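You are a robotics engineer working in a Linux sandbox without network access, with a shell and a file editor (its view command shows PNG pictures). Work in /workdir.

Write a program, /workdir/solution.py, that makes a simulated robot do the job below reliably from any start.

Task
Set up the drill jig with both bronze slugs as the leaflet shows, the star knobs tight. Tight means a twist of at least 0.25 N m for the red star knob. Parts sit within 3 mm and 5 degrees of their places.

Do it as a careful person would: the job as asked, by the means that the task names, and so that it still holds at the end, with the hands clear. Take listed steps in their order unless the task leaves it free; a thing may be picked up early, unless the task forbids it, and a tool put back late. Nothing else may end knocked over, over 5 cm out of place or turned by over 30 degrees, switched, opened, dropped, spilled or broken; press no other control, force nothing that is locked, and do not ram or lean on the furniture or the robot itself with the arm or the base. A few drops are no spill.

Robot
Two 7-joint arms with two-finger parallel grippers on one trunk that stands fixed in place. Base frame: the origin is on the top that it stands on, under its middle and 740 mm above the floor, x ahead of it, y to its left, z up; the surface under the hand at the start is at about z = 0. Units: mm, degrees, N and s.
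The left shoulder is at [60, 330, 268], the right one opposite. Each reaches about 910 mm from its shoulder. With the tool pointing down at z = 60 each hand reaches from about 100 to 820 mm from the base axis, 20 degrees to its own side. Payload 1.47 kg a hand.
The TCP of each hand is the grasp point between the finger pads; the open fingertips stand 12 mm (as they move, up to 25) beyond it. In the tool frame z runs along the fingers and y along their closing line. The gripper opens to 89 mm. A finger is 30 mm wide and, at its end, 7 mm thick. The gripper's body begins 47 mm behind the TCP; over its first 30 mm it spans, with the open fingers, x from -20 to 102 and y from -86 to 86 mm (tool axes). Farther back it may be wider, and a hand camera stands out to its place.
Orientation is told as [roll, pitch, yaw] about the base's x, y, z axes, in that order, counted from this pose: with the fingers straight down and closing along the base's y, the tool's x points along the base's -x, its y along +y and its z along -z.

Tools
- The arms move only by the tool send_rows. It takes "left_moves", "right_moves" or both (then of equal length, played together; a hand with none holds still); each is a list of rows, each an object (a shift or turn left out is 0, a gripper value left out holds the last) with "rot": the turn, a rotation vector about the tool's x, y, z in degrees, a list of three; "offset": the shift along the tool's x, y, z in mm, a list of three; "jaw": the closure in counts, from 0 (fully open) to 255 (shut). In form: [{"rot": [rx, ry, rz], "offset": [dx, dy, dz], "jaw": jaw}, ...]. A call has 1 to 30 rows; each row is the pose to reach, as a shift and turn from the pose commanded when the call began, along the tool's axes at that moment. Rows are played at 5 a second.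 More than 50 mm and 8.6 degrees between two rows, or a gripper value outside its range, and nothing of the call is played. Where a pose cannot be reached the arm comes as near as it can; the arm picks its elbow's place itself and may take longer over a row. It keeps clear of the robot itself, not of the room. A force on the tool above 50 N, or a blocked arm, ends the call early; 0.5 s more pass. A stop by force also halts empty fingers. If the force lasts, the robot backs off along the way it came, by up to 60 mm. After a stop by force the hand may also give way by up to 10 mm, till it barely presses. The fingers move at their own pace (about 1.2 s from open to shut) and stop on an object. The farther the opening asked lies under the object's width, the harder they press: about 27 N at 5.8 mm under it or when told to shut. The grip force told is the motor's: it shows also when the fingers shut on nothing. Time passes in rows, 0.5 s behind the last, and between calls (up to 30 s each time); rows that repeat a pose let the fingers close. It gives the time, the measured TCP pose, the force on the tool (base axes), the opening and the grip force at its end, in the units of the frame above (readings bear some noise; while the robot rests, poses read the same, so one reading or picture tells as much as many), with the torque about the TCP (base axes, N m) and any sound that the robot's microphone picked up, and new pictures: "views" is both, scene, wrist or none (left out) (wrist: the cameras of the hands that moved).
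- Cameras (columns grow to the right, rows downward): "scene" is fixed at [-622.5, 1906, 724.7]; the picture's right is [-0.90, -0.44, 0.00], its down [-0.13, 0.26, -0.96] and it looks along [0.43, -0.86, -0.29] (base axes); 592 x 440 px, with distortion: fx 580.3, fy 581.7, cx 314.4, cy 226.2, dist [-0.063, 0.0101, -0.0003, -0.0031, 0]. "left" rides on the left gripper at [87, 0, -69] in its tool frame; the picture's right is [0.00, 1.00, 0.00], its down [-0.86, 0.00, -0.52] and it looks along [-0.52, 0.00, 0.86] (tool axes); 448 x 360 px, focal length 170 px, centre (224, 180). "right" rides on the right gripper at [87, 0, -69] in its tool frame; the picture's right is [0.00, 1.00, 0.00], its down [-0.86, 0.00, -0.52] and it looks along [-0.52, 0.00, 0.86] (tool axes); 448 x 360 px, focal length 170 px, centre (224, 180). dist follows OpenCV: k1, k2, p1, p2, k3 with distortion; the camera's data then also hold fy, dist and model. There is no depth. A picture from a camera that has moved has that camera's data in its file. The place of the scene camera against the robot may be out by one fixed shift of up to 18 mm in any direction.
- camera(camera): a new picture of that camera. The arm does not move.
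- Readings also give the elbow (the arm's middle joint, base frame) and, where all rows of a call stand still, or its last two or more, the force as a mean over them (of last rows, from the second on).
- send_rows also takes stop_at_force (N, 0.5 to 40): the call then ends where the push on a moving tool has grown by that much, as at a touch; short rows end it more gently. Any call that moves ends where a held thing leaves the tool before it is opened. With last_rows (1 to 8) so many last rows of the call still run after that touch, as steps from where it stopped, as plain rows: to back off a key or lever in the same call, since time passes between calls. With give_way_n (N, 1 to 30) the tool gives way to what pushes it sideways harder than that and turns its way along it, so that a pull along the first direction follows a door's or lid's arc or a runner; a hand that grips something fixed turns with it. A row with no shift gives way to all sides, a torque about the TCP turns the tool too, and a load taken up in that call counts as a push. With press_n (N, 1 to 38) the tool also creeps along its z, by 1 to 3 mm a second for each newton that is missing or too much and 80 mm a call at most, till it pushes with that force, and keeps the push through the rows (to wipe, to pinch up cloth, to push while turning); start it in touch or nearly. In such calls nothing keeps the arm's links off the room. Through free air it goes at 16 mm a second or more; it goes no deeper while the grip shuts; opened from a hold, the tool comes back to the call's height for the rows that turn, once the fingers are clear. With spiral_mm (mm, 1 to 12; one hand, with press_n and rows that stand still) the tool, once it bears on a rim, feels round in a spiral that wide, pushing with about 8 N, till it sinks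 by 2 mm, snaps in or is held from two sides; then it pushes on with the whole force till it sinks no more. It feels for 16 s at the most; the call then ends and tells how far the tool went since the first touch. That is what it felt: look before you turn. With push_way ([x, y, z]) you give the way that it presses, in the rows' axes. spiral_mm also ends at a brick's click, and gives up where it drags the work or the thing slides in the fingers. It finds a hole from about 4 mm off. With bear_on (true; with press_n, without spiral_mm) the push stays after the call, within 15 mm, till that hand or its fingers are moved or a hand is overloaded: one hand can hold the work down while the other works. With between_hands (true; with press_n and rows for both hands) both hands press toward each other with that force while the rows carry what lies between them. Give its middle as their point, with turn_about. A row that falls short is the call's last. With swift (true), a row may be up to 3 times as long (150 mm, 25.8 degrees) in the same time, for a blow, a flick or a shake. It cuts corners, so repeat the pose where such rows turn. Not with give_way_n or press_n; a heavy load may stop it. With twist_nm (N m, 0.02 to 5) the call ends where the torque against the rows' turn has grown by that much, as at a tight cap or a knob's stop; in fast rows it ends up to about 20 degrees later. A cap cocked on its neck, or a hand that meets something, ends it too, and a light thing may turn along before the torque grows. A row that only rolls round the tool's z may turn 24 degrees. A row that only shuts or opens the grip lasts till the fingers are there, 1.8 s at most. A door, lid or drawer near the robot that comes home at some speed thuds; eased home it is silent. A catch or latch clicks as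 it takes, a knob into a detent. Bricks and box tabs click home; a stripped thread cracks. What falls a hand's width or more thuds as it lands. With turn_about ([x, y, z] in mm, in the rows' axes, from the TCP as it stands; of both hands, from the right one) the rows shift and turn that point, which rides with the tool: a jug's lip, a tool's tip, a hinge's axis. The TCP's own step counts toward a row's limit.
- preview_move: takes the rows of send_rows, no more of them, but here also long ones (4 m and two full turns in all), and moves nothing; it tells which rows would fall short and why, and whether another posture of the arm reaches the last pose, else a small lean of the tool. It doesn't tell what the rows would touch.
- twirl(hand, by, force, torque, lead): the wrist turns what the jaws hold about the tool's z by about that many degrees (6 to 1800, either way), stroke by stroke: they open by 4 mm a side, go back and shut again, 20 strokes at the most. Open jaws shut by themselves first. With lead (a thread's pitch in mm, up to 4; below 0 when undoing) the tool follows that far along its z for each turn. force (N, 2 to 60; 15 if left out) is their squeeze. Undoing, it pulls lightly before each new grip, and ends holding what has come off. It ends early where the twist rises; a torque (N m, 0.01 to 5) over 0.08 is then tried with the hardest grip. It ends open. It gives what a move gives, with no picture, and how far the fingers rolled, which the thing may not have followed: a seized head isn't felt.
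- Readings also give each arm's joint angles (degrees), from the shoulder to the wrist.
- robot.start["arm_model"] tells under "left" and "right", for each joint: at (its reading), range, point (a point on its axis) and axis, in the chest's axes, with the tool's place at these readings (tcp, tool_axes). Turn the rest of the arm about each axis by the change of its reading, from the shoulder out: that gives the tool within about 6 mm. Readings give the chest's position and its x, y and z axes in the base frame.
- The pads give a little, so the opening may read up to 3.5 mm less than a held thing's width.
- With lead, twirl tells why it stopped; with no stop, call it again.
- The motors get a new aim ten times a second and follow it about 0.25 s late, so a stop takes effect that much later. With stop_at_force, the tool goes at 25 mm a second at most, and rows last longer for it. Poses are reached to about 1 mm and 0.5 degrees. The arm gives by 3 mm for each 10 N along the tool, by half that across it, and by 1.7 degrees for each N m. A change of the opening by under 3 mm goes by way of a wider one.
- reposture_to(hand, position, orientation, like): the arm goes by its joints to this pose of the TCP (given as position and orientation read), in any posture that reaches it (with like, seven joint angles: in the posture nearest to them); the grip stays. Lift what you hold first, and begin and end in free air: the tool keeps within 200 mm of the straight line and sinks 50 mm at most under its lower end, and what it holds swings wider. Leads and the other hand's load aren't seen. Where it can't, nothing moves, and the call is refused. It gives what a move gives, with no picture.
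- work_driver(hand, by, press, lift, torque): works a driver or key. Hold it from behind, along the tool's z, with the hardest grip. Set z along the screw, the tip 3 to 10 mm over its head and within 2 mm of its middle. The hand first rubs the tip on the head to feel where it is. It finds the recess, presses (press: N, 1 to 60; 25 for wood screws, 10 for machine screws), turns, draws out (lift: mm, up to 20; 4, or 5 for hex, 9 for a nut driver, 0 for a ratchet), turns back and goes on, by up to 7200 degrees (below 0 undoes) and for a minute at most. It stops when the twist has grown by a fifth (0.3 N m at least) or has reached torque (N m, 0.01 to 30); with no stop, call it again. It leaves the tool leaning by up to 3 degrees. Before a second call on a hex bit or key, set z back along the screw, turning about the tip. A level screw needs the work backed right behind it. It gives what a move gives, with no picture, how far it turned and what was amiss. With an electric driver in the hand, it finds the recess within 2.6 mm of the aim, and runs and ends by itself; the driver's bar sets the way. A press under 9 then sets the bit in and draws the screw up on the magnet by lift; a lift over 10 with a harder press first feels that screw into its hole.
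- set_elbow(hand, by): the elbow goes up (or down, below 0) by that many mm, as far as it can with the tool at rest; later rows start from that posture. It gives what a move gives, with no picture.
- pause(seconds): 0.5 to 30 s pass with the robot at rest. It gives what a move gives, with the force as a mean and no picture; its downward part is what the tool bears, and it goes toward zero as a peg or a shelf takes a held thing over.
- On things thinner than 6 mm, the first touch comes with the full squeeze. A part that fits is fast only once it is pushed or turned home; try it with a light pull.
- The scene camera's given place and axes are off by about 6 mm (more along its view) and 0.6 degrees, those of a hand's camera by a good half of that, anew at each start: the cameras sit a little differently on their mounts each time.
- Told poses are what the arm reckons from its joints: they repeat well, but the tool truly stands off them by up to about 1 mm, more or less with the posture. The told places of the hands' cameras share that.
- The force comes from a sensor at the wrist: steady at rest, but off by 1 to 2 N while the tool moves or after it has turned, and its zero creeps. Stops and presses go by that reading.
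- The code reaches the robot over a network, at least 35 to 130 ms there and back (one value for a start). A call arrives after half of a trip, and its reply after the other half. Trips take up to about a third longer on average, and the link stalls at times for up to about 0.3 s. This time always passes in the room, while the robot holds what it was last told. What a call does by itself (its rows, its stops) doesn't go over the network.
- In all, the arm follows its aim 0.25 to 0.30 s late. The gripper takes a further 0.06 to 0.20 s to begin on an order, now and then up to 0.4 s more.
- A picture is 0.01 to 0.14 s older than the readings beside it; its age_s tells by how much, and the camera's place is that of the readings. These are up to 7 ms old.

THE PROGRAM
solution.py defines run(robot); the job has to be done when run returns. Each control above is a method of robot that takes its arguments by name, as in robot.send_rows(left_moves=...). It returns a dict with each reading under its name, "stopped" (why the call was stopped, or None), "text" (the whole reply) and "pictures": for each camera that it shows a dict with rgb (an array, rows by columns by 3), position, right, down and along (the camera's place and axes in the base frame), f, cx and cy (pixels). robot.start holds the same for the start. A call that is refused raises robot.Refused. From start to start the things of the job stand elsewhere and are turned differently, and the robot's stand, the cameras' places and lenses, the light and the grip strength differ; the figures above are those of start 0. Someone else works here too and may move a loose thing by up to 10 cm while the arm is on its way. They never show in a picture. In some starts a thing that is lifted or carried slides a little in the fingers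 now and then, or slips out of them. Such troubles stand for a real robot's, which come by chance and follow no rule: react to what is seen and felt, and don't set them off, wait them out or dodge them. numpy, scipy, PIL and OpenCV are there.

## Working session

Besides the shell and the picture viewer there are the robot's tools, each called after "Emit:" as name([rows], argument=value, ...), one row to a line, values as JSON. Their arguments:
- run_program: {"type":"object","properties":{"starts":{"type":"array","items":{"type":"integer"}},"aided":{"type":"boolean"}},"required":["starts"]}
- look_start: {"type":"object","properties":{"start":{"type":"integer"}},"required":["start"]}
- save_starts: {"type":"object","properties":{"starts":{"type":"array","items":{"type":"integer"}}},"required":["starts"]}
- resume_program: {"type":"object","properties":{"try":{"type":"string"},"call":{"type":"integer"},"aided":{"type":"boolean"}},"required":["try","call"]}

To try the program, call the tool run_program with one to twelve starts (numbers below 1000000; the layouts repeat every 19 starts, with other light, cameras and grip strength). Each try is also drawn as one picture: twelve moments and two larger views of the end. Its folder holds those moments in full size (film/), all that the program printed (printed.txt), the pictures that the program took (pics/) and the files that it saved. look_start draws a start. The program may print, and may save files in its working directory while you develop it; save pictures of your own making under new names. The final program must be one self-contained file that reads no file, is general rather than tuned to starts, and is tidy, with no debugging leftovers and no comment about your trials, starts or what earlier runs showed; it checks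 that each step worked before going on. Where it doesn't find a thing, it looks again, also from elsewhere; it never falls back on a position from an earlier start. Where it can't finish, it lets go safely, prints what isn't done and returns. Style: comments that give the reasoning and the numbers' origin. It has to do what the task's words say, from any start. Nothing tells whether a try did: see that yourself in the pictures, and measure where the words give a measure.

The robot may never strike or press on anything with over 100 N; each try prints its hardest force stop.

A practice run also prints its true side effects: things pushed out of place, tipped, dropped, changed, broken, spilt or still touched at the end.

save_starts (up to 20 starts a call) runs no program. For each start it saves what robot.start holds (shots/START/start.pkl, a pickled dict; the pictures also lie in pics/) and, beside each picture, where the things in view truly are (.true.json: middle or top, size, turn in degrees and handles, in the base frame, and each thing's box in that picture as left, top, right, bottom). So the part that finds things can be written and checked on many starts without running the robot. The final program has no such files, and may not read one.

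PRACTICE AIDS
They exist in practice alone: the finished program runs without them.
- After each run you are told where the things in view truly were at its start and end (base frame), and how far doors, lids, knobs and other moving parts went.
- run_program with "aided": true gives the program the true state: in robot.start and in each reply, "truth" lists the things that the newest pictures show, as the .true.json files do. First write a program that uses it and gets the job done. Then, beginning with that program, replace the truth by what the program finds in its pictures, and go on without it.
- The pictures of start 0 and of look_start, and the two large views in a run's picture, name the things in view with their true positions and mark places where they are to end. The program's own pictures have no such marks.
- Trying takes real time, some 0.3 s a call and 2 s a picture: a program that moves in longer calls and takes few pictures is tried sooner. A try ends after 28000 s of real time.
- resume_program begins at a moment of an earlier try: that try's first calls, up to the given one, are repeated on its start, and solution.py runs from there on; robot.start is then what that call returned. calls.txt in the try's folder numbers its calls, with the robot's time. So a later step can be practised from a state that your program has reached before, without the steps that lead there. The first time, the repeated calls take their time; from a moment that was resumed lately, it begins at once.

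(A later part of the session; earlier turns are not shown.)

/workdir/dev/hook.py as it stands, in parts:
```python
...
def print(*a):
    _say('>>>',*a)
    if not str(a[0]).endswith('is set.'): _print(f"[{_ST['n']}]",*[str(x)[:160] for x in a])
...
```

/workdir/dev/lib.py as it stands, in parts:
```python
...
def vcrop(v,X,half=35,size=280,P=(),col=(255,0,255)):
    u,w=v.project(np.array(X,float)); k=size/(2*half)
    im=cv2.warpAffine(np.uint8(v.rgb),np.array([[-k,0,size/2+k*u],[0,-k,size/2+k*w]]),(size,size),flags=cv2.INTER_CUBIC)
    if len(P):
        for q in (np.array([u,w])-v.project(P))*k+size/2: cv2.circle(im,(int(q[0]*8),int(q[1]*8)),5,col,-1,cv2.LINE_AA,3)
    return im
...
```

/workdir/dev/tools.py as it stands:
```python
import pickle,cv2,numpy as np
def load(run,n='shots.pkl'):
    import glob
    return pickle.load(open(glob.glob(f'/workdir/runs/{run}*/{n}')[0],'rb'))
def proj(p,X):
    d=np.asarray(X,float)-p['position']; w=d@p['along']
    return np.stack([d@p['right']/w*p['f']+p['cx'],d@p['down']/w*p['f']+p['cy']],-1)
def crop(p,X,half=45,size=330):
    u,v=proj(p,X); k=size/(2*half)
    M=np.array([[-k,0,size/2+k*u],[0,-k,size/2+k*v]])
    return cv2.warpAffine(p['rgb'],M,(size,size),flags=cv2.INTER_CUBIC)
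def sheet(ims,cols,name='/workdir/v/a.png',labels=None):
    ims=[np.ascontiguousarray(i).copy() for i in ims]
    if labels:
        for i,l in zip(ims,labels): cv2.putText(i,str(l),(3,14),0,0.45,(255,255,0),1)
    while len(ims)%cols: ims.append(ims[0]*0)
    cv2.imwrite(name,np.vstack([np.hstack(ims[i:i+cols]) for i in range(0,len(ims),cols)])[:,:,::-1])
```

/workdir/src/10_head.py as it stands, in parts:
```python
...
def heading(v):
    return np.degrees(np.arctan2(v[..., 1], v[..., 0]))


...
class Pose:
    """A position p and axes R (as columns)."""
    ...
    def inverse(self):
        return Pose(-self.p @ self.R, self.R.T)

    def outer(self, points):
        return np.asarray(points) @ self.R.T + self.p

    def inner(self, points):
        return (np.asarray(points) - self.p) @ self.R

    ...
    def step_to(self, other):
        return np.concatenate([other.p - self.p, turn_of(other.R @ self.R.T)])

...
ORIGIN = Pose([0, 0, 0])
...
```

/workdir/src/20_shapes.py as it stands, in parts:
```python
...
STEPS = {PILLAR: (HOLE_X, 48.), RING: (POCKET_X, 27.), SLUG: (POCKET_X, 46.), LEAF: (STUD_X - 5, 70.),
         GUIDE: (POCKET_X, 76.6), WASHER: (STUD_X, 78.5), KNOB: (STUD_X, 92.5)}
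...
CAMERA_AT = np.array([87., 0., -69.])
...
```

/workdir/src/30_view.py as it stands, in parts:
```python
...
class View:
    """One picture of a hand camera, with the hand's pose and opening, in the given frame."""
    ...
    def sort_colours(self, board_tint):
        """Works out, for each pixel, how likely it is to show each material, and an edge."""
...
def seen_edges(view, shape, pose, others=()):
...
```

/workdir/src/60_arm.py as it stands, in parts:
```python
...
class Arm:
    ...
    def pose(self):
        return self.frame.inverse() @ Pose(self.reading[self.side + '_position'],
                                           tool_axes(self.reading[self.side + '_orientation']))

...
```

```bash
cd /workdir && head -75 runs/010_start39/dev.txt | cut -c1-230
```

```text
[16 25s] calibrate [2.6, 2.8, 0.0] [-0.8, -2.1, 0.3, -0.1, 0.0, 0.0] 0.67
[55 82s] calibrate [1.4, 5.0, 0.0] [2.8, 1.0, 0.3, -0.2, 0.3, 0.1] 0.78
[76 105s] find rest pillar 18 630 [([29.0, -333.0, 39.0], 0, 0.55), ([-296.0, 5.0, 31.0], 0, 0.44), ([-180.0, 17.0, 17.0], 106, 0.27), ([-181.0, -33.0, 17.0], 90, 0.25)]
[76 105s] find seat ring 18 630 [([-220.0, -173.0, 14.0], 11, 0.65), ([42.0, 184.0, 18.0], 0, 0.6), ([-184.0, 5.0, 32.0], 92, 0.39), ([-184.0, -35.0, 30.0], 92, 0.38)]
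[76 105s] find slug 18 630 [([-38.0, 167.0, 26.0], 0, 0.68), ([-159.0, 98.0, 26.0], 0, 0.62)]
[76 105s] find jig leaf 18 630 [([-54.0, -169.0, 13.0], 0, 0.83), ([-111.0, 332.0, 14.0], 3, 0.72)]
[76 105s] find drill guide 18 630 [([-29.0, 266.0, 18.0], 0, 0.69), ([-197.0, -26.0, 19.0], 0, 0.63), ([-88.0, -245.0, 19.0], 180, 0.22), ([-91.0, 245.0, 19.0], 180, 0.2)]
[76 105s] find washer 18 630 [([-156.0, 175.0, 17.0], 0, 0.55), ([-154.0, -175.0, 17.0], 0, 0.5), ([-54.0, 12.0, 30.0], 21, 0.21), ([-52.0, -18.0, 30.0], 0, 0.14)]
[76 105s] find star knob 18 630 [([-246.0, 120.0, 11.0], 0, 0.75), ([-325.0, -203.0, 11.0], 0, 0.74)]
[76 105s] ready 156s real
[80 124s] find rest pillar 2 80 [([29.0, -333.0, 39.0], 0, 0.71)]
[80 124s] inspected right rest pillar [28.8, -333.0, 39.0] 0 true-est [0.6, -1.2, 0.0] tilt 0
[80 124s] plan right merit 14.3 slant 0 aside None
[84 132s] grasped w 17.9 want 18.0 err [-0.2, -0.3, 0.8]
[88 138s] inhand [0.1, -0.2, 0.1, 0.0, -0.1, 0.0] sup 0.40 ex 6 true-est [1.2, -0.2, -1.0] tilt 0
[88 138s] home [1.0, 4.5, 0.0]
[92 154s] STOP send_rows stopped in row 3 (right hand): it sank and bears again, or is held from two sides; the commanded pose is now the measured one
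[94 156s] felt 0.2 [-1.4, -4.7, 0.2] [-0.6, -0.7, 2.5]
[98 161s] athome 1 [-0.1, 0.4, -0.5] tilt 0.1 sup 0.83 ex 56 true-est [1.1, -0.5, 0.5] tilt 0
[98 161s] >>> The rest pillar at the right station is set.
[105 170s] find rest pillar 2 80 [([-296.0, 4.0, 31.0], 0, 0.51), ([-290.0, 1.0, 9.0], 90, 0.11)]
[105 170s] inspected right rest pillar [-295.8, 3.6, 30.9] 0 true-est [0.5, -1.4, 0.1] tilt 0
[105 170s] plan right merit 14.0 slant 0 aside None
[109 180s] grasped w 17.9 want 17.9 err [-0.5, -0.4, 1.3]
[114 188s] inhand [0.0, -0.2, 0.0, 0.0, -0.0, -0.0] sup 0.46 ex 11 true-est [0.2, -0.2, -0.9] tilt 1
[114 188s] home [0.5, 4.4, 0.0]
[118 205s] STOP send_rows stopped in row 3 (right hand): it sank and bears again, or is held from two sides; the commanded pose is now the measured one
[120 208s] felt 0.7 [-0.6, -5.0, 0.7] [0.0, -0.3, 0.2]
[124 212s] athome 1 [-0.2, 0.6, 0.3] tilt 0.1 sup 0.77 ex 50 true-est [0.7, -1.8, -0.3] tilt 0
[124 212s] >>> The rest pillar at the left station is set.
[141 244s] find seat ring 2 80 [([-220.0, -174.0, 15.0], 12, 0.68)]
[141 244s] inspected left seat ring [-219.7, -174.0, 14.6] 12 true-est [-0.2, 1.2, 0.4] tilt 12
[141 244s] plan left merit 14.3 slant 12 aside None
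[145 254s] grasped w 41.2 want 42.0 err [0.1, 0.2, -0.8]
[149 261s] inhand [-0.8, 0.7, -0.4, 0.0, 0.0, -0.0] sup 0.57 ex 43 true-est [0.4, 0.3, 1.1] tilt 1
[149 261s] home [-1.5, -0.1, 0.0]
[152 268s] felt -0.3 [0.5, 0.5, -0.3] [1.2, 0.1, 0.6]
[156 273s] athome 1 [-0.4, -0.3, -0.8] tilt 0.1 sup 0.67 ex 55 true-est [0.1, 1.1, 0.8] tilt 0
[156 273s] >>> The seat ring at the right station is set.
[163 281s] find seat ring 2 80 [([42.0, 184.0, 19.0], 0, 0.68)]
[163 281s] inspected left seat ring [42.3, 183.8, 19.1] 0 true-est [-0.3, 1.2, -0.1] tilt 0
[163 281s] plan left merit 14.3 slant 0 aside None
[167 290s] grasped w 41.2 want 42.0 err [0.6, 0.3, 0.2]
[172 297s] inhand [0.2, 0.6, 0.0, 0.0, -0.0, 0.0] sup 0.56 ex 42 true-est [-1.1, 1.0, 0.2] tilt 0
[172 297s] home [-1.8, -0.2, -0.2]
[176 306s] STOP send_rows stopped in row 3 (left hand): it sank and bears again, or is held from two sides; the commanded pose is now the measured one
[178 308s] felt -0.3 [2.1, 0.2, -0.3] [-0.7, 0.4, 2.7]
[182 313s] athome 1 [-0.4, -0.2, -1.1] tilt 0.1 sup 0.76 ex 52 true-est [-0.2, 1.0, 1.1] tilt 0
[182 313s] >>> The seat ring at the left station is set.
[186 318s] find slug 2 80 [([-38.0, 167.0, 26.0], 0, 0.7)]
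[186 318s] inspected left slug [-37.8, 166.6, 25.8] 0 true-est [-0.2, 1.2, 0.2] tilt 0
[186 318s] plan left merit 14.3 slant 0 aside None
[190 327s] grasped w 29.9 want 29.4 err [0.6, 0.4, -0.0]
[194 332s] inhand [-4.4, 0.6, 3.1, 0.0, 0.0, -0.0] sup 0.59 ex 21 true-est [3.1, -1.6, 3.4] tilt 0
[194 332s] home [-2.0, -0.1, -0.2]
[198 343s] STOP send_rows stopped in row 3 (left hand): it sank and bears again, or is held from two sides; the commanded pose is now the measured one
[200 346s] felt -2.0 [-0.4, 2.2, -2.0] [-0.2, 0.1, -2.5]
[204 350s] athome 1 [-0.2, -0.2, -0.7] tilt 0.1 sup 0.74 ex 34 true-est [-0.4, 1.0, 0.7] tilt 0
[204 350s] >>> The slug at the left station is set.
[209 356s] find slug 2 80 [([-158.0, 97.0, 26.0], 0, 0.82)]
[209 356s] inspected left slug [-158.4, 97.1, 25.9] 0 true-est [-0.3, 1.3, 0.1] tilt 0
[209 356s] plan left merit 14.0 slant 0 aside None
[213 365s] grasped w 29.9 want 29.4 err [-0.5, -0.1, 0.1]
[217 371s] inhand [-5.0, 0.5, 4.0, 0.0, -0.1, -0.0] sup 0.51 ex 15 true-est [3.4, -1.2, 4.4] tilt 0
[217 371s] home [-2.0, -0.2, -0.0]
[221 384s] STOP send_rows stopped in row 3 (left hand): it sank and bears again, or is held from two sides; the commanded pose is now the measured one
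[223 387s] felt -2.0 [-1.6, 3.8, -2.0] [0.0, 0.2, -2.4]
[227 391s] athome 1 [-0.0, 0.4, -0.5] tilt 0.2 sup 0.72 ex 32 true-est [-0.2, 1.4, 0.5] tilt 0
[227 391s] >>> The slug at the right station is set.
[233 399s] find jig leaf 2 80 [([-54.0, -169.0, 14.0], 2, 0.72)]
[233 399s] inspected left jig leaf [-53.9, -168.9, 14.3] 2 true-est [-0.0, 1.6, -0.3] tilt 0
[233 399s] plan left merit 8.0 slant 2 aside None
[237 408s] grasped w 28.1 want 28.0 err [0.3, 0.3, -0.0]
[241 414s] inhand [-0.2, 0.1, -0.1, 0.0, -0.0, 0.0] sup 0.33 ex 1 true-est [-1.4, -0.8, -0.7] tilt 2
[241 414s] home [-1.0, 0.7, 0.2]
```

View /workdir/runs/010_start39/film.png

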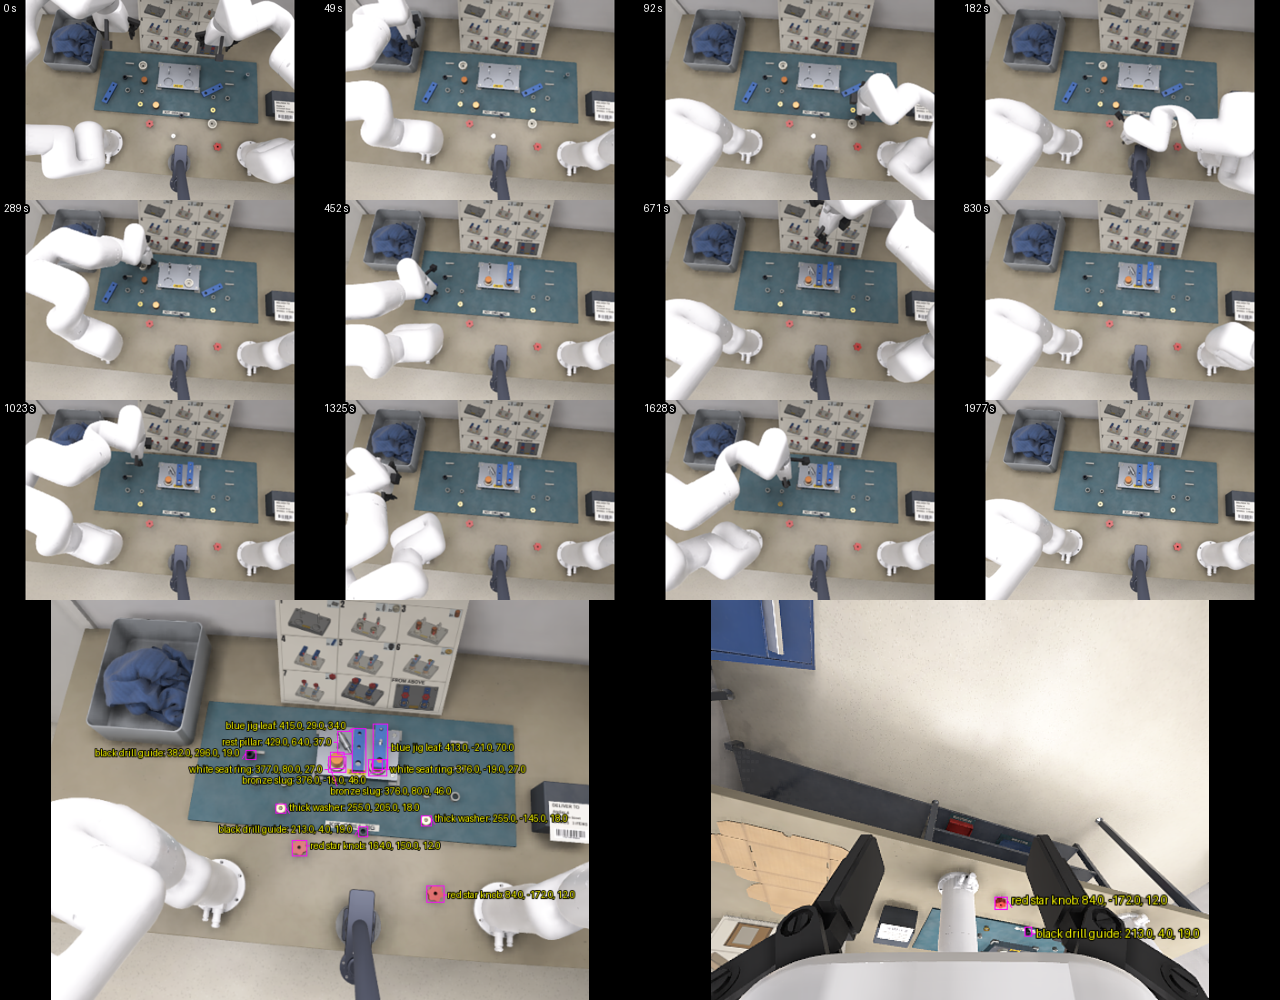

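```bash
cd /workdir && sed -n 76,104p runs/010_start39/dev.txt | cut -c1-260; tail -1 runs/010_start39/dev.txt; echo ------; grep -v -E "find |inspected|>>> .*is set|plan " runs/010_start41/dev.txt | sed -n 1,125p | cut -c1-150 | sed 's/STOP send_rows stopped in row 3 (.* hand): /SP /'; tail -1 runs/010_start41/dev.txt
```

```text
[245 424s] STOP send_rows stopped in row 3 (left hand): it sank and bears again, or is held from two sides; the commanded pose is now the measured one
[247 427s] felt 0.3 [1.8, -0.3, 0.3] [-0.2, 0.3, -2.2]
[251 432s] athome 1 [-0.4, -0.8, -0.5] tilt 0.2 sup 0.74 ex 82 true-est [0.1, 0.8, 0.5] tilt 0
[251 432s] >>> The jig leaf at the right station is set.
[257 441s] find jig leaf 2 79 [([-110.0, 331.0, 15.0], 2, 0.72)]
[257 441s] inspected left jig leaf [-110.4, 331.4, 14.7] 2 true-est [-0.2, 1.2, -0.7] tilt 0
[257 441s] plan left merit 13.0 slant 2 aside None
[261 452s] grasped w 28.1 want 28.0 err [-0.1, 0.6, -0.1]
[265 459s] inhand [-12.2, 0.1, 12.6, 0.0, -5.6, -0.1] sup 0.32 ex -2 true-est [11.4, 0.1, 12.2] tilt 1
[265 459s] home [-1.6, -0.1, -0.1]
[272 501s] felt 15.6 [-0.9, 1.4, 15.6] [-0.1, -0.1, -1.6]
[274 502s] inhand [2.2, 0.0, -1.4, -0.0, -5.3, -0.2] sup 0.33 ex -1 true-est [8.2, -0.4, 12.2] tilt 2
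[274 502s] home [-1.6, -0.1, 0.0]
[281 544s] felt 16.3 [-3.1, -7.2, 16.3] [-0.2, 0.1, -1.9]
[285 548s] athome 1 [-0.0, -0.1, -3.2] tilt 0.0 sup 0.19 ex -27 true-est [1.4, -49.9, -32.8] tilt 180
[289 553s] find jig leaf 2 80 [([4.0, -1.0, 33.0], 0, 0.45)]
[289 553s] athome 2 [0.1, -0.2, 10.5] tilt 0.3 sup 0.25 ex -40 true-est [1.3, -49.9, -46.5] tilt 180
[289 553s] find jig leaf 2 340 [([4.0, -1.0, 33.0], 2, 0.73), ([59.0, -75.0, 42.0], 90, 0.22)]
[293 558s] find jig leaf 4 340 [([4.0, -1.0, 33.0], 0, 0.74)]
[293 558s] >>> Setback: the jig leaf is not where it was.
[366 637s] find jig leaf 27 630 [([4.0, -1.0, 34.0], 0, 0.52)]
[366 637s] >>> Setback: no loose jig leaf was seen.
[378 651s] >>> A view was left out: no clear way was found.
[378 651s] >>> A view was left out: no clear way was found.
[417 700s] >>> A view was left out: no clear way was found.
[435 716s] find jig leaf 24 630 [([4.0, -1.0, 33.0], 2, 0.67), ([8.0, -51.0, 81.0], 3, 0.24)]
[435 716s] >>> Setback: no loose jig leaf was seen.
[489 783s] find jig leaf 18 630 [([4.0, -1.0, 33.0], 1, 0.73), ([3.0, -51.0, 81.0], 4, 0.26)]
[489 783s] >>> Setback: no loose jig leaf was seen.
[1498 1977s] end 2788s real
------
[15 22s] calibrate [0.8, 9.9, 0.0] [2.7, -1.1, -3.7, 0.0, 0.1, 0.0] 0.75
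[51 75s] calibrate [2.0, 6.1, 0.0] [3.9, 1.1, 2.6, -0.1, 0.3, 0.1] 0.78
[74 101s] ready 148s real
[85 132s] grasped w 17.5 want 18.0 err [0.4, -0.7, -0.0]
[90 140s] inhand [-12.3, 0.1, 15.2, 0.0, 2.1, 0.0] sup 0.57 ex 22 true-est [15.0, 3.7, 15.2] tilt 0
[90 140s] home [0.0, 0.0, 0.0]
[93 146s] felt -1.1 [-0.3, -0.1, -1.1] [0.1, -0.1, -0.6]
[97 151s] athome 1 [0.1, -0.3, -3.5] tilt 0.2 sup 0.54 ex 20 true-est [13.6, 3.5, 14.5] tilt 0
[101 155s] athome 2 [-0.7, 0.6, 14.7] tilt 0.1 sup 0.32 ex -2 true-est [14.4, 2.6, -3.7] tilt 0
[101 155s] >>> Setback: the rest pillar does not sit right.
[111 169s] athome 2 [0.3, 0.3, -1.4] tilt 0.1 sup 0.23 ex -20 true-est [13.5, 2.9, 12.4] tilt 0
[115 177s] grasped w 18.0 want 17.9 err [0.6, 0.5, 0.2]
[119 181s] inhand [-12.2, 0.3, 10.8, 0.0, 9.3, 0.0] sup 0.49 ex 17 true-est [11.8, 3.0, 10.4] tilt 1
[119 181s] home [0.0, 0.0, 0.0]
[126 225s] felt 2.4 [0.6, 2.1, 2.4] [-0.3, -0.2, 1.0]
[128 226s] inhand [-0.2, 0.2, -0.1, -0.0, 0.0, 0.0] sup 0.52 ex 18 true-est [13.4, 3.5, 9.3] tilt 10
[128 226s] home [0.0, 0.0, 0.0]
[135 270s] felt 2.4 [0.2, 1.4, 2.4] [-0.6, -0.1, 0.8]
[139 274s] athome 1 [-0.1, 0.0, 3.4] tilt 0.0 sup 0.28 ex -6 true-est [64.8, -16.8, -34.4] tilt 90
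[143 279s] athome 2 [0.0, 0.0, 5.0] tilt 0.1 sup 0.10 ex -51 true-est [64.7, -16.8, -36.0] tilt 90
[143 279s] >>> Setback: the rest pillar is not where it was.
[157 299s] grasped w 18.0 want 18.0 err [0.1, 0.1, 0.3]
[161 304s] inhand [0.0, 0.3, 0.1, 0.0, -0.0, 0.0] sup 0.39 ex 6 true-est [-0.5, -0.4, 0.3] tilt 1
[161 304s] home [0.0, 0.0, 0.0]
[166 330s] felt 0.5 [-2.2, 2.4, 0.5] [0.2, 0.4, 0.8]
[170 334s] athome 1 [-0.2, 0.5, -0.4] tilt 0.1 sup 0.71 ex 44 true-est [-0.1, 1.7, 0.4] tilt 0
[193 377s] grasped w 17.5 want 18.0 err [0.1, -0.1, -0.2]
[221 436s] grasped w 17.5 want 18.0 err [-0.3, -0.5, -0.1]
[241 473s] grasped w 18.0 want 18.0 err [-0.2, -0.5, -0.1]
[245 480s] inhand [-0.5, 0.2, 2.6, 0.0, 1.1, -0.0] sup 0.45 ex 10 true-est [3.3, 1.4, 3.3] tilt 0
[245 480s] home [0.0, 0.0, 0.0]
[249 491s] SP it sank and bears again, or is held from two sides; the commanded pose is now the measured on
[251 494s] felt -2.0 [-3.4, 1.0, -2.0] [0.0, -0.3, -0.8]
[255 499s] athome 1 [-0.1, 0.1, -0.5] tilt 0.1 sup 0.74 ex 47 true-est [-0.5, 2.1, 0.5] tilt 0
[276 542s] grasped w 42.0 want 42.0 err [-0.0, -0.0, 0.8]
[280 548s] inhand [-2.0, -0.8, 2.9, 0.0, -1.1, 0.0] sup 0.79 ex 86 true-est [2.7, -2.3, 1.8] tilt 0
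[280 548s] home [-1.2, 4.3, 0.0]
[284 557s] SP it sank and bears again, or is held from two sides; the commanded pose is now the measured one
[286 560s] felt -1.4 [0.4, -3.4, -1.4] [0.1, 0.1, -0.3]
[290 564s] athome 1 [-0.0, 0.4, -2.3] tilt 0.1 sup 0.74 ex 49 true-est [1.8, -2.2, 2.3] tilt 0
[320 620s] >>> Setback: the fingers shut at 0 mm instead of on the seat ring.
[334 637s] >>> Setback: the seat ring is not where it was.
[348 662s] grasped w 42.0 want 42.0 err [-0.1, -0.4, -0.2]
[365 696s] grasped w 40.8 want 42.0 err [0.4, 0.3, 0.5]
[369 704s] inhand [-2.3, 0.4, 4.2, 0.0, -3.4, 0.0] sup 0.48 ex 27 true-est [3.6, 2.9, 5.3] tilt 0
[369 704s] home [0.0, 0.0, 0.0]
[373 718s] SP it sank and bears again, or is held from two sides; the commanded pose is now the measured on
[375 721s] felt -1.4 [-3.4, -0.1, -1.4] [-0.2, 0.1, -0.3]
[379 726s] athome 1 [-0.0, -0.2, -1.0] tilt 0.1 sup 0.79 ex 76 true-est [-0.6, 2.1, 1.0] tilt 0
[387 741s] grasped w 29.5 want 29.4 err [-0.1, 0.1, 0.4]
[391 747s] inhand [-2.7, 0.2, 4.3, 0.0, -0.5, -0.0] sup 0.39 ex 5 true-est [4.1, 1.6, 3.6] tilt 0
[391 747s] home [0.0, 0.0, 0.0]
[395 760s] SP it sank and bears again, or is held from two sides; the commanded pose is now the measured on
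[397 763s] felt -1.3 [-5.2, 0.8, -1.3] [-0.1, 0.1, -2.2]
[401 767s] athome 1 [0.0, -0.1, -0.7] tilt 0.2 sup 0.72 ex 33 true-est [-0.6, 2.0, 0.7] tilt 0
[409 782s] grasped w 30.0 want 29.4 err [-0.5, -0.2, 0.1]
[413 787s] inhand [-2.6, 0.5, 3.0, 0.0, -0.2, -0.0] sup 0.45 ex 11 true-est [3.2, 1.9, 3.0] tilt 1
[413 787s] home [0.0, 0.0, 0.0]
[417 796s] SP it sank and bears again, or is held from two sides; the commanded pose is now the measured on
[419 798s] felt -1.6 [-2.0, -0.3, -1.6] [0.0, 0.1, -2.1]
[423 803s] athome 1 [0.4, -0.4, -1.3] tilt 0.1 sup 0.80 ex 40 true-est [0.3, 2.3, 1.3] tilt 0
[434 822s] grasped w 28.1 want 28.0 err [0.1, -0.2, 0.1]
[438 828s] inhand [-0.1, 0.0, -0.1, -0.0, -0.2, -0.0] sup 0.32 ex -2 true-est [-0.8, 0.1, -0.1] tilt 1
[438 828s] home [0.0, 0.0, 0.0]
[442 838s] SP it sank and bears again, or is held from two sides; the commanded pose is now the measured on
[444 840s] felt -0.2 [0.3, 2.3, -0.2] [-0.2, -0.2, -2.1]
[448 845s] athome 1 [0.4, 0.4, -0.1] tilt 0.0 sup 0.78 ex 93 true-est [-0.7, 2.7, 0.1] tilt 0
[466 880s] grasped w 28.1 want 28.0 err [-0.2, 0.6, 0.0]
[471 891s] inhand [2.3, 0.9, 4.4, 0.1, -1.1, 0.2] sup 0.90 ex 100 true-est [0.0, -1.6, -0.2] tilt 2
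[471 891s] home [3.1, -3.8, -0.0]
[475 904s] SP it sank and bears again, or is held from two sides; the commanded pose is now the measured one
[478 911s] SP it sank and bears again, or is held from two sides; the commanded pose is now the measured one
[480 914s] felt 0.2 [-2.2, 2.9, 0.2] [0.0, 0.2, -2.2]
[484 919s] athome 1 [0.8, -0.9, 0.0] tilt 0.3 sup 0.91 ex 122 true-est [0.0, -1.9, -0.0] tilt 0
[493 935s] grasped w 21.6 want 21.4 err [-0.3, 0.5, 0.2]
[497 940s] inhand [0.3, -0.3, 0.1, -0.0, 0.0, 0.0] sup 0.60 ex 18 true-est [1.1, -1.4, -0.1] tilt 1
[497 940s] home [0.0, 0.0, 0.0]
[500 946s] felt -0.5 [0.1, -0.2, -0.5] [-0.1, 0.4, 2.7]
[504 950s] athome 1 [0.2, 0.0, -1.6] tilt 0.0 sup 0.75 ex 25 true-est [0.6, -1.8, 1.0] tilt 0
[521 983s] grasped w 22.1 want 21.4 err [-0.4, -0.6, 0.5]
[525 990s] inhand [-11.9, 0.1, 11.6, 0.0, 0.7, -0.0] sup 0.47 ex 11 true-est [9.2, 4.8, 11.2] tilt 0
[525 990s] home [0.0, 0.0, 0.0]
[528 995s] felt -0.8 [0.4, -0.0, -0.8] [-0.2, 0.2, 2.4]
[532 999s] athome 1 [0.0, -0.0, -4.1] tilt 0.0 sup 0.46 ex 8 true-est [9.7, 6.0, 14.5] tilt 0
[536 1004s] athome 2 [-0.2, -0.1, -3.5] tilt 0.0 sup 0.29 ex -5 true-est [9.9, 6.0, 13.9] tilt 0
[536 1004s] >>> Setback: the drill guide does not sit right.
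[546 1016s] athome 2 [0.3, 0.5, -5.1] tilt 0.1 sup 0.35 ex 2 true-est [9.4, 5.5, 15.5] tilt 0
[550 1024s] grasped w 22.1 want 21.4 err [-0.1, -0.2, -0.0]
[553 1027s] inhand [0.0, 0.1, 0.0, 0.0, 0.0, 0.0] sup 0.41 ex 6 true-est [0.5, 0.1, 0.6] tilt 0
[553 1027s] home [0.0, 0.0, 0.0]
[556 1032s] felt -0.7 [0.0, -0.2, -0.7] [0.1, 0.2, 0.1]
[560 1036s] athome 1 [0.1, -0.3, -1.3] tilt 0.0 sup 0.43 ex 6 true-est [-0.4, 0.3, 0.7] tilt 0
[564 1041s] athome 2 [-0.1, -0.2, -4.0] tilt 0.0 sup 0.55 ex 26 true-est [-0.2, 0.1, 3.4] tilt 0
[564 1041s] >>> Setback: the drill guide does not sit right.
[586 1077s] athome 2 [-0.2, -0.5, -3.2] tilt 0.1 sup 0.53 ex 23 true-est [1.0, -3.3, 2.6] tilt 0
[593 1094s] grasped w 21.6 want 21.4 err [0.1, -0.3, 0.4]
[623 1152s] grasped w 21.6 want 21.4 err [-0.8, 0.2, 0.4]
[646 1196s] grasped w 22.1 want 21.4 err [-0.4, 0.2, 0.6]
[650 1203s] inhand [-8.1, -0.1, 10.7, 0.0, 0.1, 0.0] sup 0.46 ex 10 true-est [8.9, 5.1, 10.3] tilt 0
[650 1203s] home [0.0, 0.0, 0.0]
[653 1208s] felt 0.3 [0.0, 0.3, 0.3] [-0.2, -0.1, 0.4]
[657 1212s] athome 1 [-0.1, -0.0, -1.7] tilt 0.0 sup 0.55 ex 12 true-est [8.8, 5.0, 12.1] tilt 0
[665 1227s] grasped w 24.0 want 24.0 err [-0.5, 0.4, 0.4]
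[669 1233s] inhand [-9.0, 0.2, 9.9, 0.0, -2.9, 0.0] sup 0.58 ex 19 true-est [8.6, 5.1, 10.0] tilt 0
[669 1233s] home [0.0, 0.0, 0.0]
[673 1243s] SP it sank and bears again, or is held from two sides; the commanded pose is now the measured o
[675 1245s] felt -1.5 [3.1, 2.1, -1.5] [-0.1, 0.1, -0.1]
[679 1250s] athome 1 [0.1, -0.2, -3.9] tilt 0.0 sup 0.37 ex 2 true-est [11.3, 7.3, 11.4] tilt 47
[683 1254s] athome 2 [0.1, 0.0, -4.2] tilt 0.0 sup 0.27 ex -6 true-est [11.3, 7.0, 11.7] tilt 47
[683 1254s] >>> Setback: the washer does not sit right.
[693 1269s] athome 2 [0.1, 0.0, -4.1] tilt 0.0 sup 0.26 ex -7 true-est [11.3, 7.1, 11.6] tilt 47
[697 1276s] grasped w 23.3 want 24.0 err [-0.1, -0.9, -0.3]
[700 1280s] inhand [-11.5, -0.1, 14.4, 0.0, 0.3, 0.0] sup 0.43 ex 7 true-est [11.2, 6.7, 17.0] tilt 29
[700 1280s] home [0.0, 0.0, 0.0]
[703 1286s] felt -1.6 [0.6, -0.0, -1.6] [-0.3, 0.0, -0.1]
[707 1291s] athome 1 [0.1, -0.2, -3.9] tilt 0.0 sup 0.33 ex -0 true-est [11.3, 6.3, 11.4] tilt 48
[711 1295s] athome 2 [0.2, -0.0, -4.5] tilt 0.0 sup 0.26 ex -7 true-est [11.2, 6.1, 12.0] tilt 48
[711 1295s] >>> Setback: the washer does not sit right.
[721 1307s] athome 2 [-0.0, -0.0, -4.3] tilt 0.0 sup 0.29 ex -3 true-est [11.4, 6.1, 11.8] tilt 48
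[725 1314s] grasped w 24.5 want 24.0 err [-0.2, 0.1, 0.0]
[728 1318s] inhand [-12.3, 0.1, 14.5, 0.0, -0.6, 0.0] sup 0.47 ex 11 true-est [13.2, 3.4, 18.7] tilt 33
[728 1318s] home [0.0, 0.0, 0.0]
[731 1324s] felt -2.1 [0.0, -0.4, -2.1] [-0.1, 0.0, -0.2]
[735 1328s] athome 1 [0.1, -0.3, -4.4] tilt 0.0 sup 0.52 ex 9 true-est [12.3, 3.4, 12.9] tilt 51
[739 1333s] athome 2 [0.2, 0.1, -4.6] tilt 0.0 sup 0.24 ex -8 true-est [12.2, 3.0, 13.1] tilt 51
[1049 1766s] end 2569s real
```

```bash
cd /workdir && cat > dev/replay.py <<'E'
exec(open('/workdir/dev/lib.py').read())
import os
BYNAME={s.name:s for s in STEPS}
class Log:
    def __init__(s,run):
        s.dir=glob.glob(f'/workdir/runs/{run}')[0]; s.L=pickle.load(open(s.dir+'/log.pkl','rb'))
        s.calls={e[1]:e for e in s.L if e[0]=='call'}; s.views=[e for e in s.L if e[0]=='view']
    def rgb(s,n,side): return cv2.imread(f'{s.dir}/pics/{n:03d}_{side}.png')[:,:,::-1].copy()
    def view(s,e,colours=True):
        _,n,side,pic,frame,hand,width,mount,tint,load,held,in_hand=e
        pic=dict(pic,rgb=s.rgb(n,side)); frame,hand,mount=Pose(*frame),Pose(*hand),Pose(*mount)
        sh=BYNAME[load] if load else None; held=Pose(*held) if load else None
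        v=View(pic,frame@hand,ORIGIN,width,mount) if in_hand else View(pic,frame,hand,width,mount,held.outer(1.1*sh.skin) if load else ())
        if tint is not None and colours: v.sort_colours(tint)
        v.n,v.side,v.shape,v.held,v.frame,v.tool,v.mount,v.truth=n,side,sh,held,frame,hand,mount,s.calls[n][4].get('truth') if n else None
        return v
    def at(s,n,in_hand=False): return s.view([e for e in s.views if e[1]==n and e[-1]==in_hand][0])
    def inhand(s): return [s.view(e) for e in s.views if e[-1]]
def overlay(v,shape,pose,half=60,size=300,others=(),at=None):
    E=seen_edges(v,shape,pose,others); return vcrop(v,pose.p if at is None else at,half,size,pose.outer(E[:,:3]))
E
cat > dev/t_ih.py <<'E'
exec(open('/workdir/dev/replay.py').read())
ims=[];lab=[]
for run,ns in (('010_start39',(88,149,194,241,265)),('010_start41',(90,391,471,497,525,650,669))):
    g=Log(run)
    for n in ns:
        v=g.at(n,True); ims.append(overlay(v,v.shape,v.held,75,300,at=np.array([0,0,20.]))); lab.append(f'{run[-2:]} {n}')
sheet(ims,4,labels=lab)
E
python3 dev/t_ih.py; ls runs/010_start39/pics | sed -n '1,12p'
```

```text
000_left.json
000_left.png
000_right.json
000_right.png
000_scene.json
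000_scene.png
012_left.json
012_left.png
015_left.json
015_left.png
017_left.json
017_left.png[ WARN:0@0.370] global loadsave.cpp:275 findDecoder imread_('/workdir/runs/010_start39/pics/088_right.png'): can't open/read file: check file path/integrity
Traceback (most recent call last):
  File "/workdir/dev/t_ih.py", line 6, in <module>
    v=g.at(n,True); ims.append(overlay(v,v.shape,v.held,75,300,at=np.array([0,0,20.]))); lab.append(f'{run[-2:]} {n}')
  File "<string>", line 17, in at
  File "<string>", line 11, in view
  File "<string>", line 8, in rgb
TypeError: 'NoneType' object is not subscriptable
```

View /workdir/v/a.png

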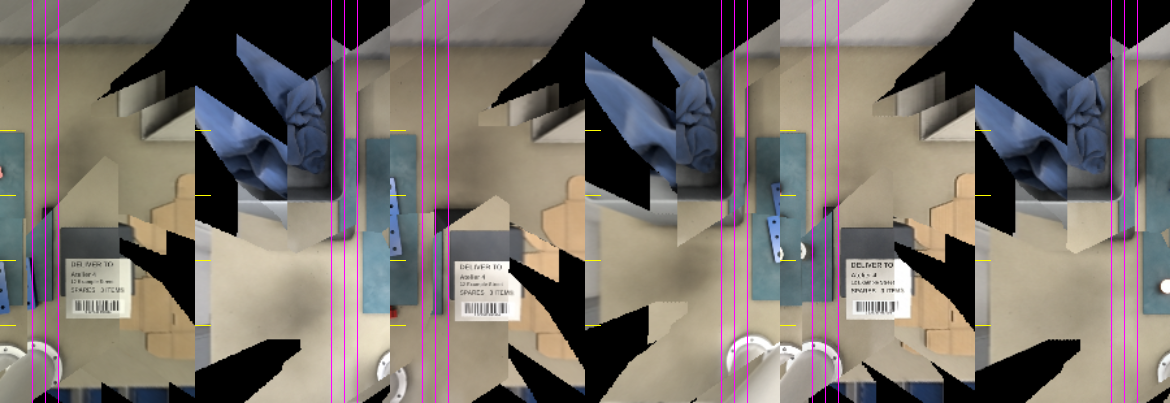

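```bash
cd /workdir && ls runs/010_start39/pics/*.png | xargs -n1 basename | tr '\n' ' ' | cut -c1-1200; echo; ls runs/010_start39/pics/*.png | wc -l; ls runs/010_start41/pics/*.png | xargs -n1 basename | tr '\n' ' ' | cut -c1-1500; echo; python3 - <<'E'
exec(open('/workdir/dev/replay.py').read())
g=Log('010_start39'); print([e[1] for e in g.views][:70], len(g.views))
E
sed -n 10,18p runs/010_start39/calls.txt
```

```text
000_left.png 000_right.png 000_scene.png 012_left.png 015_left.png 017_left.png 020_left.png 024_left.png 026_left.png 028_left.png 030_left.png 033_left.png 037_left.png 039_left.png 041_left.png 043_left.png 061_right.png 064_right.png 066_right.png 069_right.png 074_right.png 076_right.png 078_right.png 081_right.png 085_right.png 087_right.png 089_right.png 091_right.png 094_right.png 097_right.png 099_right.png 1000_left.png 1002_left.png 1006_left.png 1008_left.png 1010_left.png 1012_left.png 1014_left.png 1017_left.png 1019_left.png 1021_left.png 1023_left.png 1025_left.png 1035_left.png 1037_left.png 1039_left.png 1041_left.png 1043_left.png 1045_left.png 1047_left.png 1049_left.png 1051_left.png 1053_left.png 1055_left.png 1057_left.png 1059_left.png 1070_right.png 1072_right.png 1075_right.png 1077_right.png 1079_right.png 1081_right.png 1083_right.png 1085_right.png 1087_right.png 1089_right.png 1091_right.png 109_right.png 1101_right.png 1103_right.png 1105_right.png 1107_right.png 1110_right.png 1112_right.png 1114_right.png 1116_right.png 1118_right.png 1132_left.png 1134_left.png 1136_left.png 1138_left.png 1140_left.png 1143_left.png 1145_left.png 1147_left.png 1149

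480
000_left.png 000_right.png 000_scene.png 011_left.png 014_left.png 016_left.png 019_left.png 023_left.png 025_left.png 027_left.png 029_left.png 033_left.png 035_left.png 038_left.png 040_left.png 056_right.png 059_right.png 061_right.png 064_right.png 069_right.png 071_right.png 073_right.png 075_right.png 078_right.png 082_right.png 084_right.png 086_right.png 089_right.png 091_right.png 097_right.png 1001_right.png 1003_right.png 100_right.png 1011_right.png 1013_right.png 1021_right.png 1023_right.png 1031_right.png 1033_right.png 1041_right.png 1043_right.png 1051_right.png 1054_right.png 1062_right.png 1064_right.png 1072_right.png 1074_right.png 1082_right.png 1084_right.png 1092_right.png 1094_right.png 111_right.png 119_right.png 121_right.png 123_right.png 133_right.png 135_right.png 144_right.png 156_right.png 169_right.png 171_right.png 173_right.png 182_right.png 184_right.png 193_right.png 203_right.png 221_left.png 224_left.png 252_right.png 254_right.png 274_right.png 276_right.png 285_right.png 295_right.png 311_left.png 313_left.png 322_left.png 333_left.png 350_right.png 356_right.png 374_right.png 379_right.png 387_right.png 389_right.png 405_right.png 407_right.png 416_right.png 426_right.png 428_right.png 431_right.png 439_right.png 449_right.png 451_right.png 454_right.png 462_right.png 472_right.png 477_right.png 479_right.png 488_right.png 498_right.png 511_left.png 513_left.png 522_left.png 536_left.png 539_left.png 541_left.png 549_left.png 556_left

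[0, 0, 10, 12, 14, 16, 19, 21, 23, 25, 27, 30, 32, 34, 36, 49, 51, 53, 55, 59, 61, 63, 65, 68, 70, 72, 74, 76, 78, 80, 88, 88, 98, 101, 105, 114, 114, 124, 139, 141, 149, 149, 156, 161, 163, 172, 172, 182, 184, 186, 194, 194, 204, 207, 209, 217, 217, 227, 231, 233, 241, 241, 251, 255, 257, 265, 265, 274, 274, 285] 488
10 16.6 s camera
11 19.2 s reposture_to
12 19.3 s camera
13 21.9 s reposture_to
14 22.0 s camera
15 24.6 s reposture_to
16 24.6 s camera
17 28.7 s reposture_to
18 29.8 s reposture_to
```

```bash
cd /workdir && python3 - <<'E'
s=open('dev/replay.py').read()
s=s.replace("    def rgb(s,n,side): return cv2.imread(f'{s.dir}/pics/{n:03d}_{side}.png')[:,:,::-1].copy()",
"""        F=sorted((f for f in os.listdir(s.dir+'/pics') if f.endswith('.png') and not f.startswith('000')),key=lambda f:int(f.split('_')[0]))
        N=[n for n,e in sorted(s.calls.items()) if e[2]=='camera']; assert len(F)==len(N),(len(F),len(N)); s.file=dict(zip(N,F))
    def rgb(s,n,side): return cv2.imread(f'{s.dir}/pics/'+(s.file[n] if n else f'000_{side}.png'))[:,:,::-1].copy()""")
open('dev/replay.py','w').write(s)
E
python3 dev/t_ih.py
```

```text
(no output)
```

View /workdir/v/a.png

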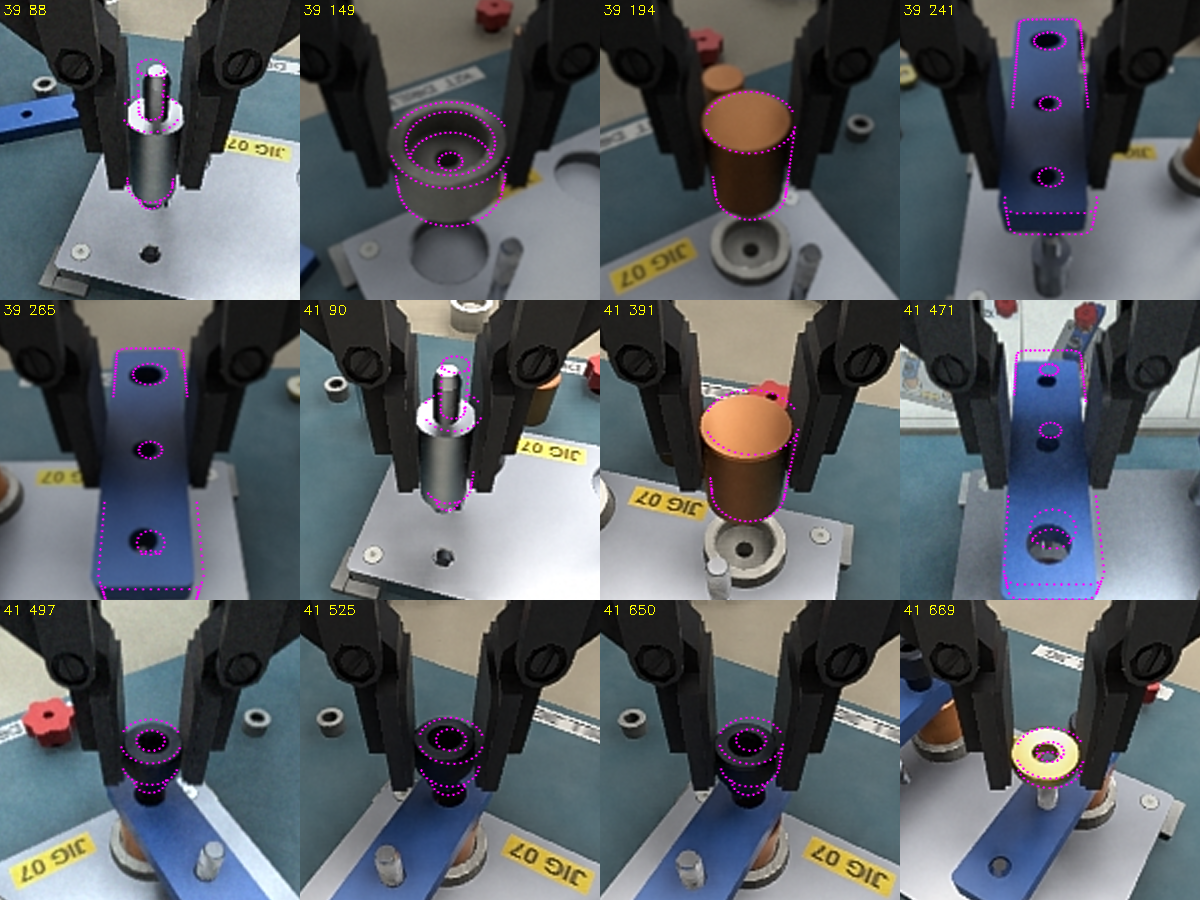

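```bash
cd /workdir && cat > dev/t_ih2.py <<'E'
exec(open('/workdir/dev/replay.py').read())
for run in ('010_start39','010_start41'):
    g=Log(run); ref={}
    rows=[]
    for e in g.views[:130]:
        _,n,side,pic,frame,hand,width,mount,tint,load,held,in_hand=e
        cam=Pose(pic['position'],np.column_stack([pic['right'],pic['down'],pic['along']]))
        c=(Pose(*frame)@Pose(*hand)).inverse()@cam; ref.setdefault(side,c)
        if n: rows.append((n,side,g.calls[n-1][2],in_hand,ref[side].step_to(c),pic.get('age_s')))
    print({k:(v.p.round(2),v.R.round(4).tolist()) for k,v in ref.items()})
    for kind in ('reposture_to','send_rows'):
        A=np.array([r[4] for r in rows if r[2]==kind]); print(kind,len(A),np.abs(A).mean(0).round(2),np.abs(A).max(0).round(2))
    print(g.calls[88][4].keys() if 88 in g.calls else '', g.views[5][3].keys())
E
python3 dev/t_ih2.py
```

```text
{'left': (array([ 85.8 ,  -0.65, -69.4 ]), [[-0.0, -0.8564, -0.5163], [1.0, 0.0006, -0.001], [0.0012, -0.5163, 0.8564]]), 'right': (array([ 87.4,   1.3, -68.7]), [[0.0006, -0.8565, -0.5161], [1.0, 0.0014, -0.0012], [0.0018, -0.5161, 0.8565]])}
reposture_to 98 [1.14 1.15 0.2  0.12 0.11 0.04] [2.39 3.07 1.2  0.27 0.27 0.12]
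send_rows 30 [1.59 1.57 0.15 0.19 0.1  0.04] [2.1  2.88 0.45 0.24 0.21 0.1 ]
dict_keys(['stopped', 'text', 'taken', 'truth']) dict_keys(['position', 'right', 'down', 'along', 'f', 'cx', 'cy', 'age_s'])
{'left': (array([ 87.42,   1.15, -69.45]), [[0.0002, -0.856, -0.517], [1.0, 0.0005, -0.0004], [0.0006, -0.517, 0.856]]), 'right': (array([ 86.  ,  -2.07, -68.3 ]), [[-0.0, -0.8558, -0.5172], [1.0, -0.0001, -0.0], [-0.0, -0.5172, 0.8559]])}
reposture_to 74 [1.43 2.26 0.2  0.05 0.05 0.05] [2.98 4.46 1.05 0.12 0.27 0.18]
send_rows 54 [1.08 3.36 0.17 0.03 0.03 0.04] [2.46 4.6  0.75 0.11 0.08 0.09]
dict_keys(['stopped', 'text', 'time_s', 'left_position', 'left_orientation', 'left_force', 'left_torque', 'left_gripper_width', 'left_gripper_force', 'left_joint angles', 'left_elbow', 'right_position', 'right_orientation', 'right_force', 'right_torque', 'right_gripper_width', 'right_gripper_force', 'right_joint angles', 'right_elbow', "right joints allow a turn about the tool's z of", 'chest position', 'chest axes', 'truth']) dict_keys(['position', 'right', 'down', 'along', 'f', 'cx', 'cy', 'age_s'])
```

```bash
cd /workdir && cat > dev/t_ih2.py <<'E'
exec(open('/workdir/dev/replay.py').read())
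for run in ('010_start41',):
    g=Log(run)
    for e in g.views[:45]:
        _,n,side,pic,frame,hand,width,mount,tint,load,held,in_hand=e
        if in_hand: continue
        H=Pose(*frame)@Pose(*hand); cam=np.array(pic['position'])
        print(n,side[0],H.p.round(),round(heading(H.R[:,0])),'tool',H.inner(cam).round(1),'base',(cam-H.outer(CAMERA_AT)).round(1),pic['age_s'])
    print(g.calls[12][4]['text'],g.calls[12][4]['taken'])
E
python3 dev/t_ih2.py
```

```text
0 l [435. 159. 260.] -180 tool [ 87.4   1.2 -69.4] base [-0.4  1.2  0.4] 0.034
0 r [ 408. -217.  267.] -180 tool [ 86.   -2.1 -68.3] base [ 1.  -2.1 -0.7] 0.026
9 l [407. -78. 129.] 176 tool [ 87.4   1.3 -69.6] base [-0.3  1.3  0.6] 0.018
11 l [409. -78. 171.] -94 tool [ 85.2   1.4 -68.9] base [-1.2  1.9 -0.1] 0.029
13 l [408. -78. 130.] -5 tool [ 85.8  -1.  -69.8] base [-1.1  1.1  0.8] 0.03
15 l [409. -78. 170.] 85 tool [ 88.   -0.9 -69.5] base [-0.8  1.1  0.5] 0.022
18 l [239.  66. 150.] -90 tool [ 85.2   0.7 -69.3] base [-0.7  1.8  0.2] 0.031
20 l [255. 159. 150.] -90 tool [ 85.6   1.  -68.9] base [-1.   1.4 -0.2] 0.024
22 l [309. 256. 150.] -90 tool [ 85.8   0.3 -69.7] base [-0.3  1.2  0.6] 0.049
24 l [309. 402. 150.] -90 tool [ 85.7   0.7 -69. ] base [-0.7  1.3 -0.1] 0.022
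27 l [449. 322. 155.] 90 tool [ 88.   -0.6 -69.6] base [-0.6  1.   0.6] 0.018
29 l [449. 217. 150.] 90 tool [ 87.8  -0.6 -69.7] base [-0.6  0.8  0.7] 0.043
31 l [449. 113. 150.] 90 tool [ 87.8  -0.5 -69.2] base [-0.5  0.8  0.2] 0.039
33 l [450.   8. 151.] 90 tool [ 87.9  -1.6 -69.5] base [-1.6  0.9  0.5] 0.018
45 r [409. -76. 129.] -99 tool [ 88.5  -1.2 -68.3] base [ 1.  -1.6 -0.7] 0.023
47 r [409. -77. 170.] -9 tool [ 87.8   1.7 -68.2] base [ 0.5 -1.8 -0.8] 0.048
49 r [409. -78. 130.] 81 tool [ 84.7   1.3 -68.6] base [ 0.9 -2.5 -0.3] 0.046
51 r [408. -78. 170.] 171 tool [ 85.5  -1.5 -68.4] base [ 1.3 -1.7 -0.7] 0.034
55 r [ 269. -484.  150.] -91 tool [ 88.3  -1.1 -68.6] base [ 1.1 -1.3 -0.4] 0.019
57 r [ 318. -368.  150.] -90 tool [ 88.4  -0.4 -68.8] base [ 0.4 -1.4 -0.2] 0.018
59 r [ 299. -225.  150.] -90 tool [ 88.7  -0.8 -68.1] base [ 0.8 -1.7 -0.9] 0.017
61 r [ 242. -144.  150.] -90 tool [ 88.8  -1.1 -68.1] base [ 1.1 -1.8 -0.9] 0.026
63 r [240. -41. 150.] -90 tool [ 88.6  -1.  -68.4] base [ 1.  -1.6 -0.6] 0.025
66 r [ 451. -102.  150.] 90 tool [ 84.9   0.9 -68.7] base [ 0.9 -2.1 -0.3] 0.034
68 r [ 450. -207.  150.] 90 tool [ 85.    0.9 -68.4] base [ 0.9 -2.  -0.6] 0.043
70 r [ 449. -313.  150.] 90 tool [ 85.6   1.3 -68.2] base [ 1.3 -1.4 -0.9] 0.022
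72 r [ 450. -417.  151.] 90 tool [ 85.1   0.9 -68.1] base [ 0.9 -1.9 -1. ] 0.041
74 r [ 450. -521.  150.] 90 tool [ 84.6   0.7 -68.5] base [ 0.7 -2.4 -0.5] 0.026
79 r [141. -95. 126.] -160 tool [ 86.4  -2.2 -68.3] base [ 1.3 -1.8 -0.7] 0.036
81 r [141. -95. 126.] 100 tool [ 84.5   0.2 -68.5] base [ 0.6 -2.4 -0.5] 0.034
90 r [ 454. -122.  130.] 15 tool [ 87.1   2.2 -68.3] base [ 0.6 -2.1 -0.7] 0.026
97 r [ 467. -119.  111.] 15 tool [ 87.3   2.  -68.4] base [ 0.8 -1.9 -0.6] 0.032
99 r [ 454. -122.  143.] 20 tool [ 86.9   2.1 -68.8] base [ 0.6 -2.  -0.2] 0.018
101 r [ 455. -121.  143.] 120 tool [ 84.6  -0.5 -68.2] base [ 0.8 -2.4 -0.7] 0.026
109 r [ 469. -120.  154.] 160 tool [ 85.2  -1.2 -68.3] base [ 1.3 -1.8 -0.7] 0.032
111 r [ 469. -121.  154.] 20 tool [ 86.8   2.  -68.3] base [ 0.5 -2.  -0.7] 0.016
119 r [ 454. -123.  130.] 15 tool [ 87.3   1.9 -68. ] base [ 0.8 -1.8 -1. ] 0.048
128 r [ 471. -116.  138.] 14 tool [ 87.2   2.2 -68.7] base [ 0.7 -2.1 -0.4] 0.044
139 r [ 471. -116.  111.] 15 tool [ 87.1   2.3 -68.3] base [ 0.6 -2.2 -0.7] 0.04
141 r [ 455. -122.  143.] 20 tool [ 86.9   1.6 -68.8] base [ 0.5 -1.5 -0.2] 0.016
143 r [ 454. -122.  142.] 120 tool [ 84.7  -0.3 -69.3] base [ 0.9 -2.1  0.3] 0.034
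151 r [ 346. -206.  134.] 120 tool [ 85.1   0.7 -68.3] base [ 1.5 -1.3 -0.8] 0.024Traceback (most recent call last):
  File "/workdir/dev/t_ih2.py", line 9, in <module>
    print(g.calls[12][4]['text'],g.calls[12][4]['taken'])
                                 ~~~~~~~~~~~~~~^^^^^^^^^
KeyError: 'taken'
```

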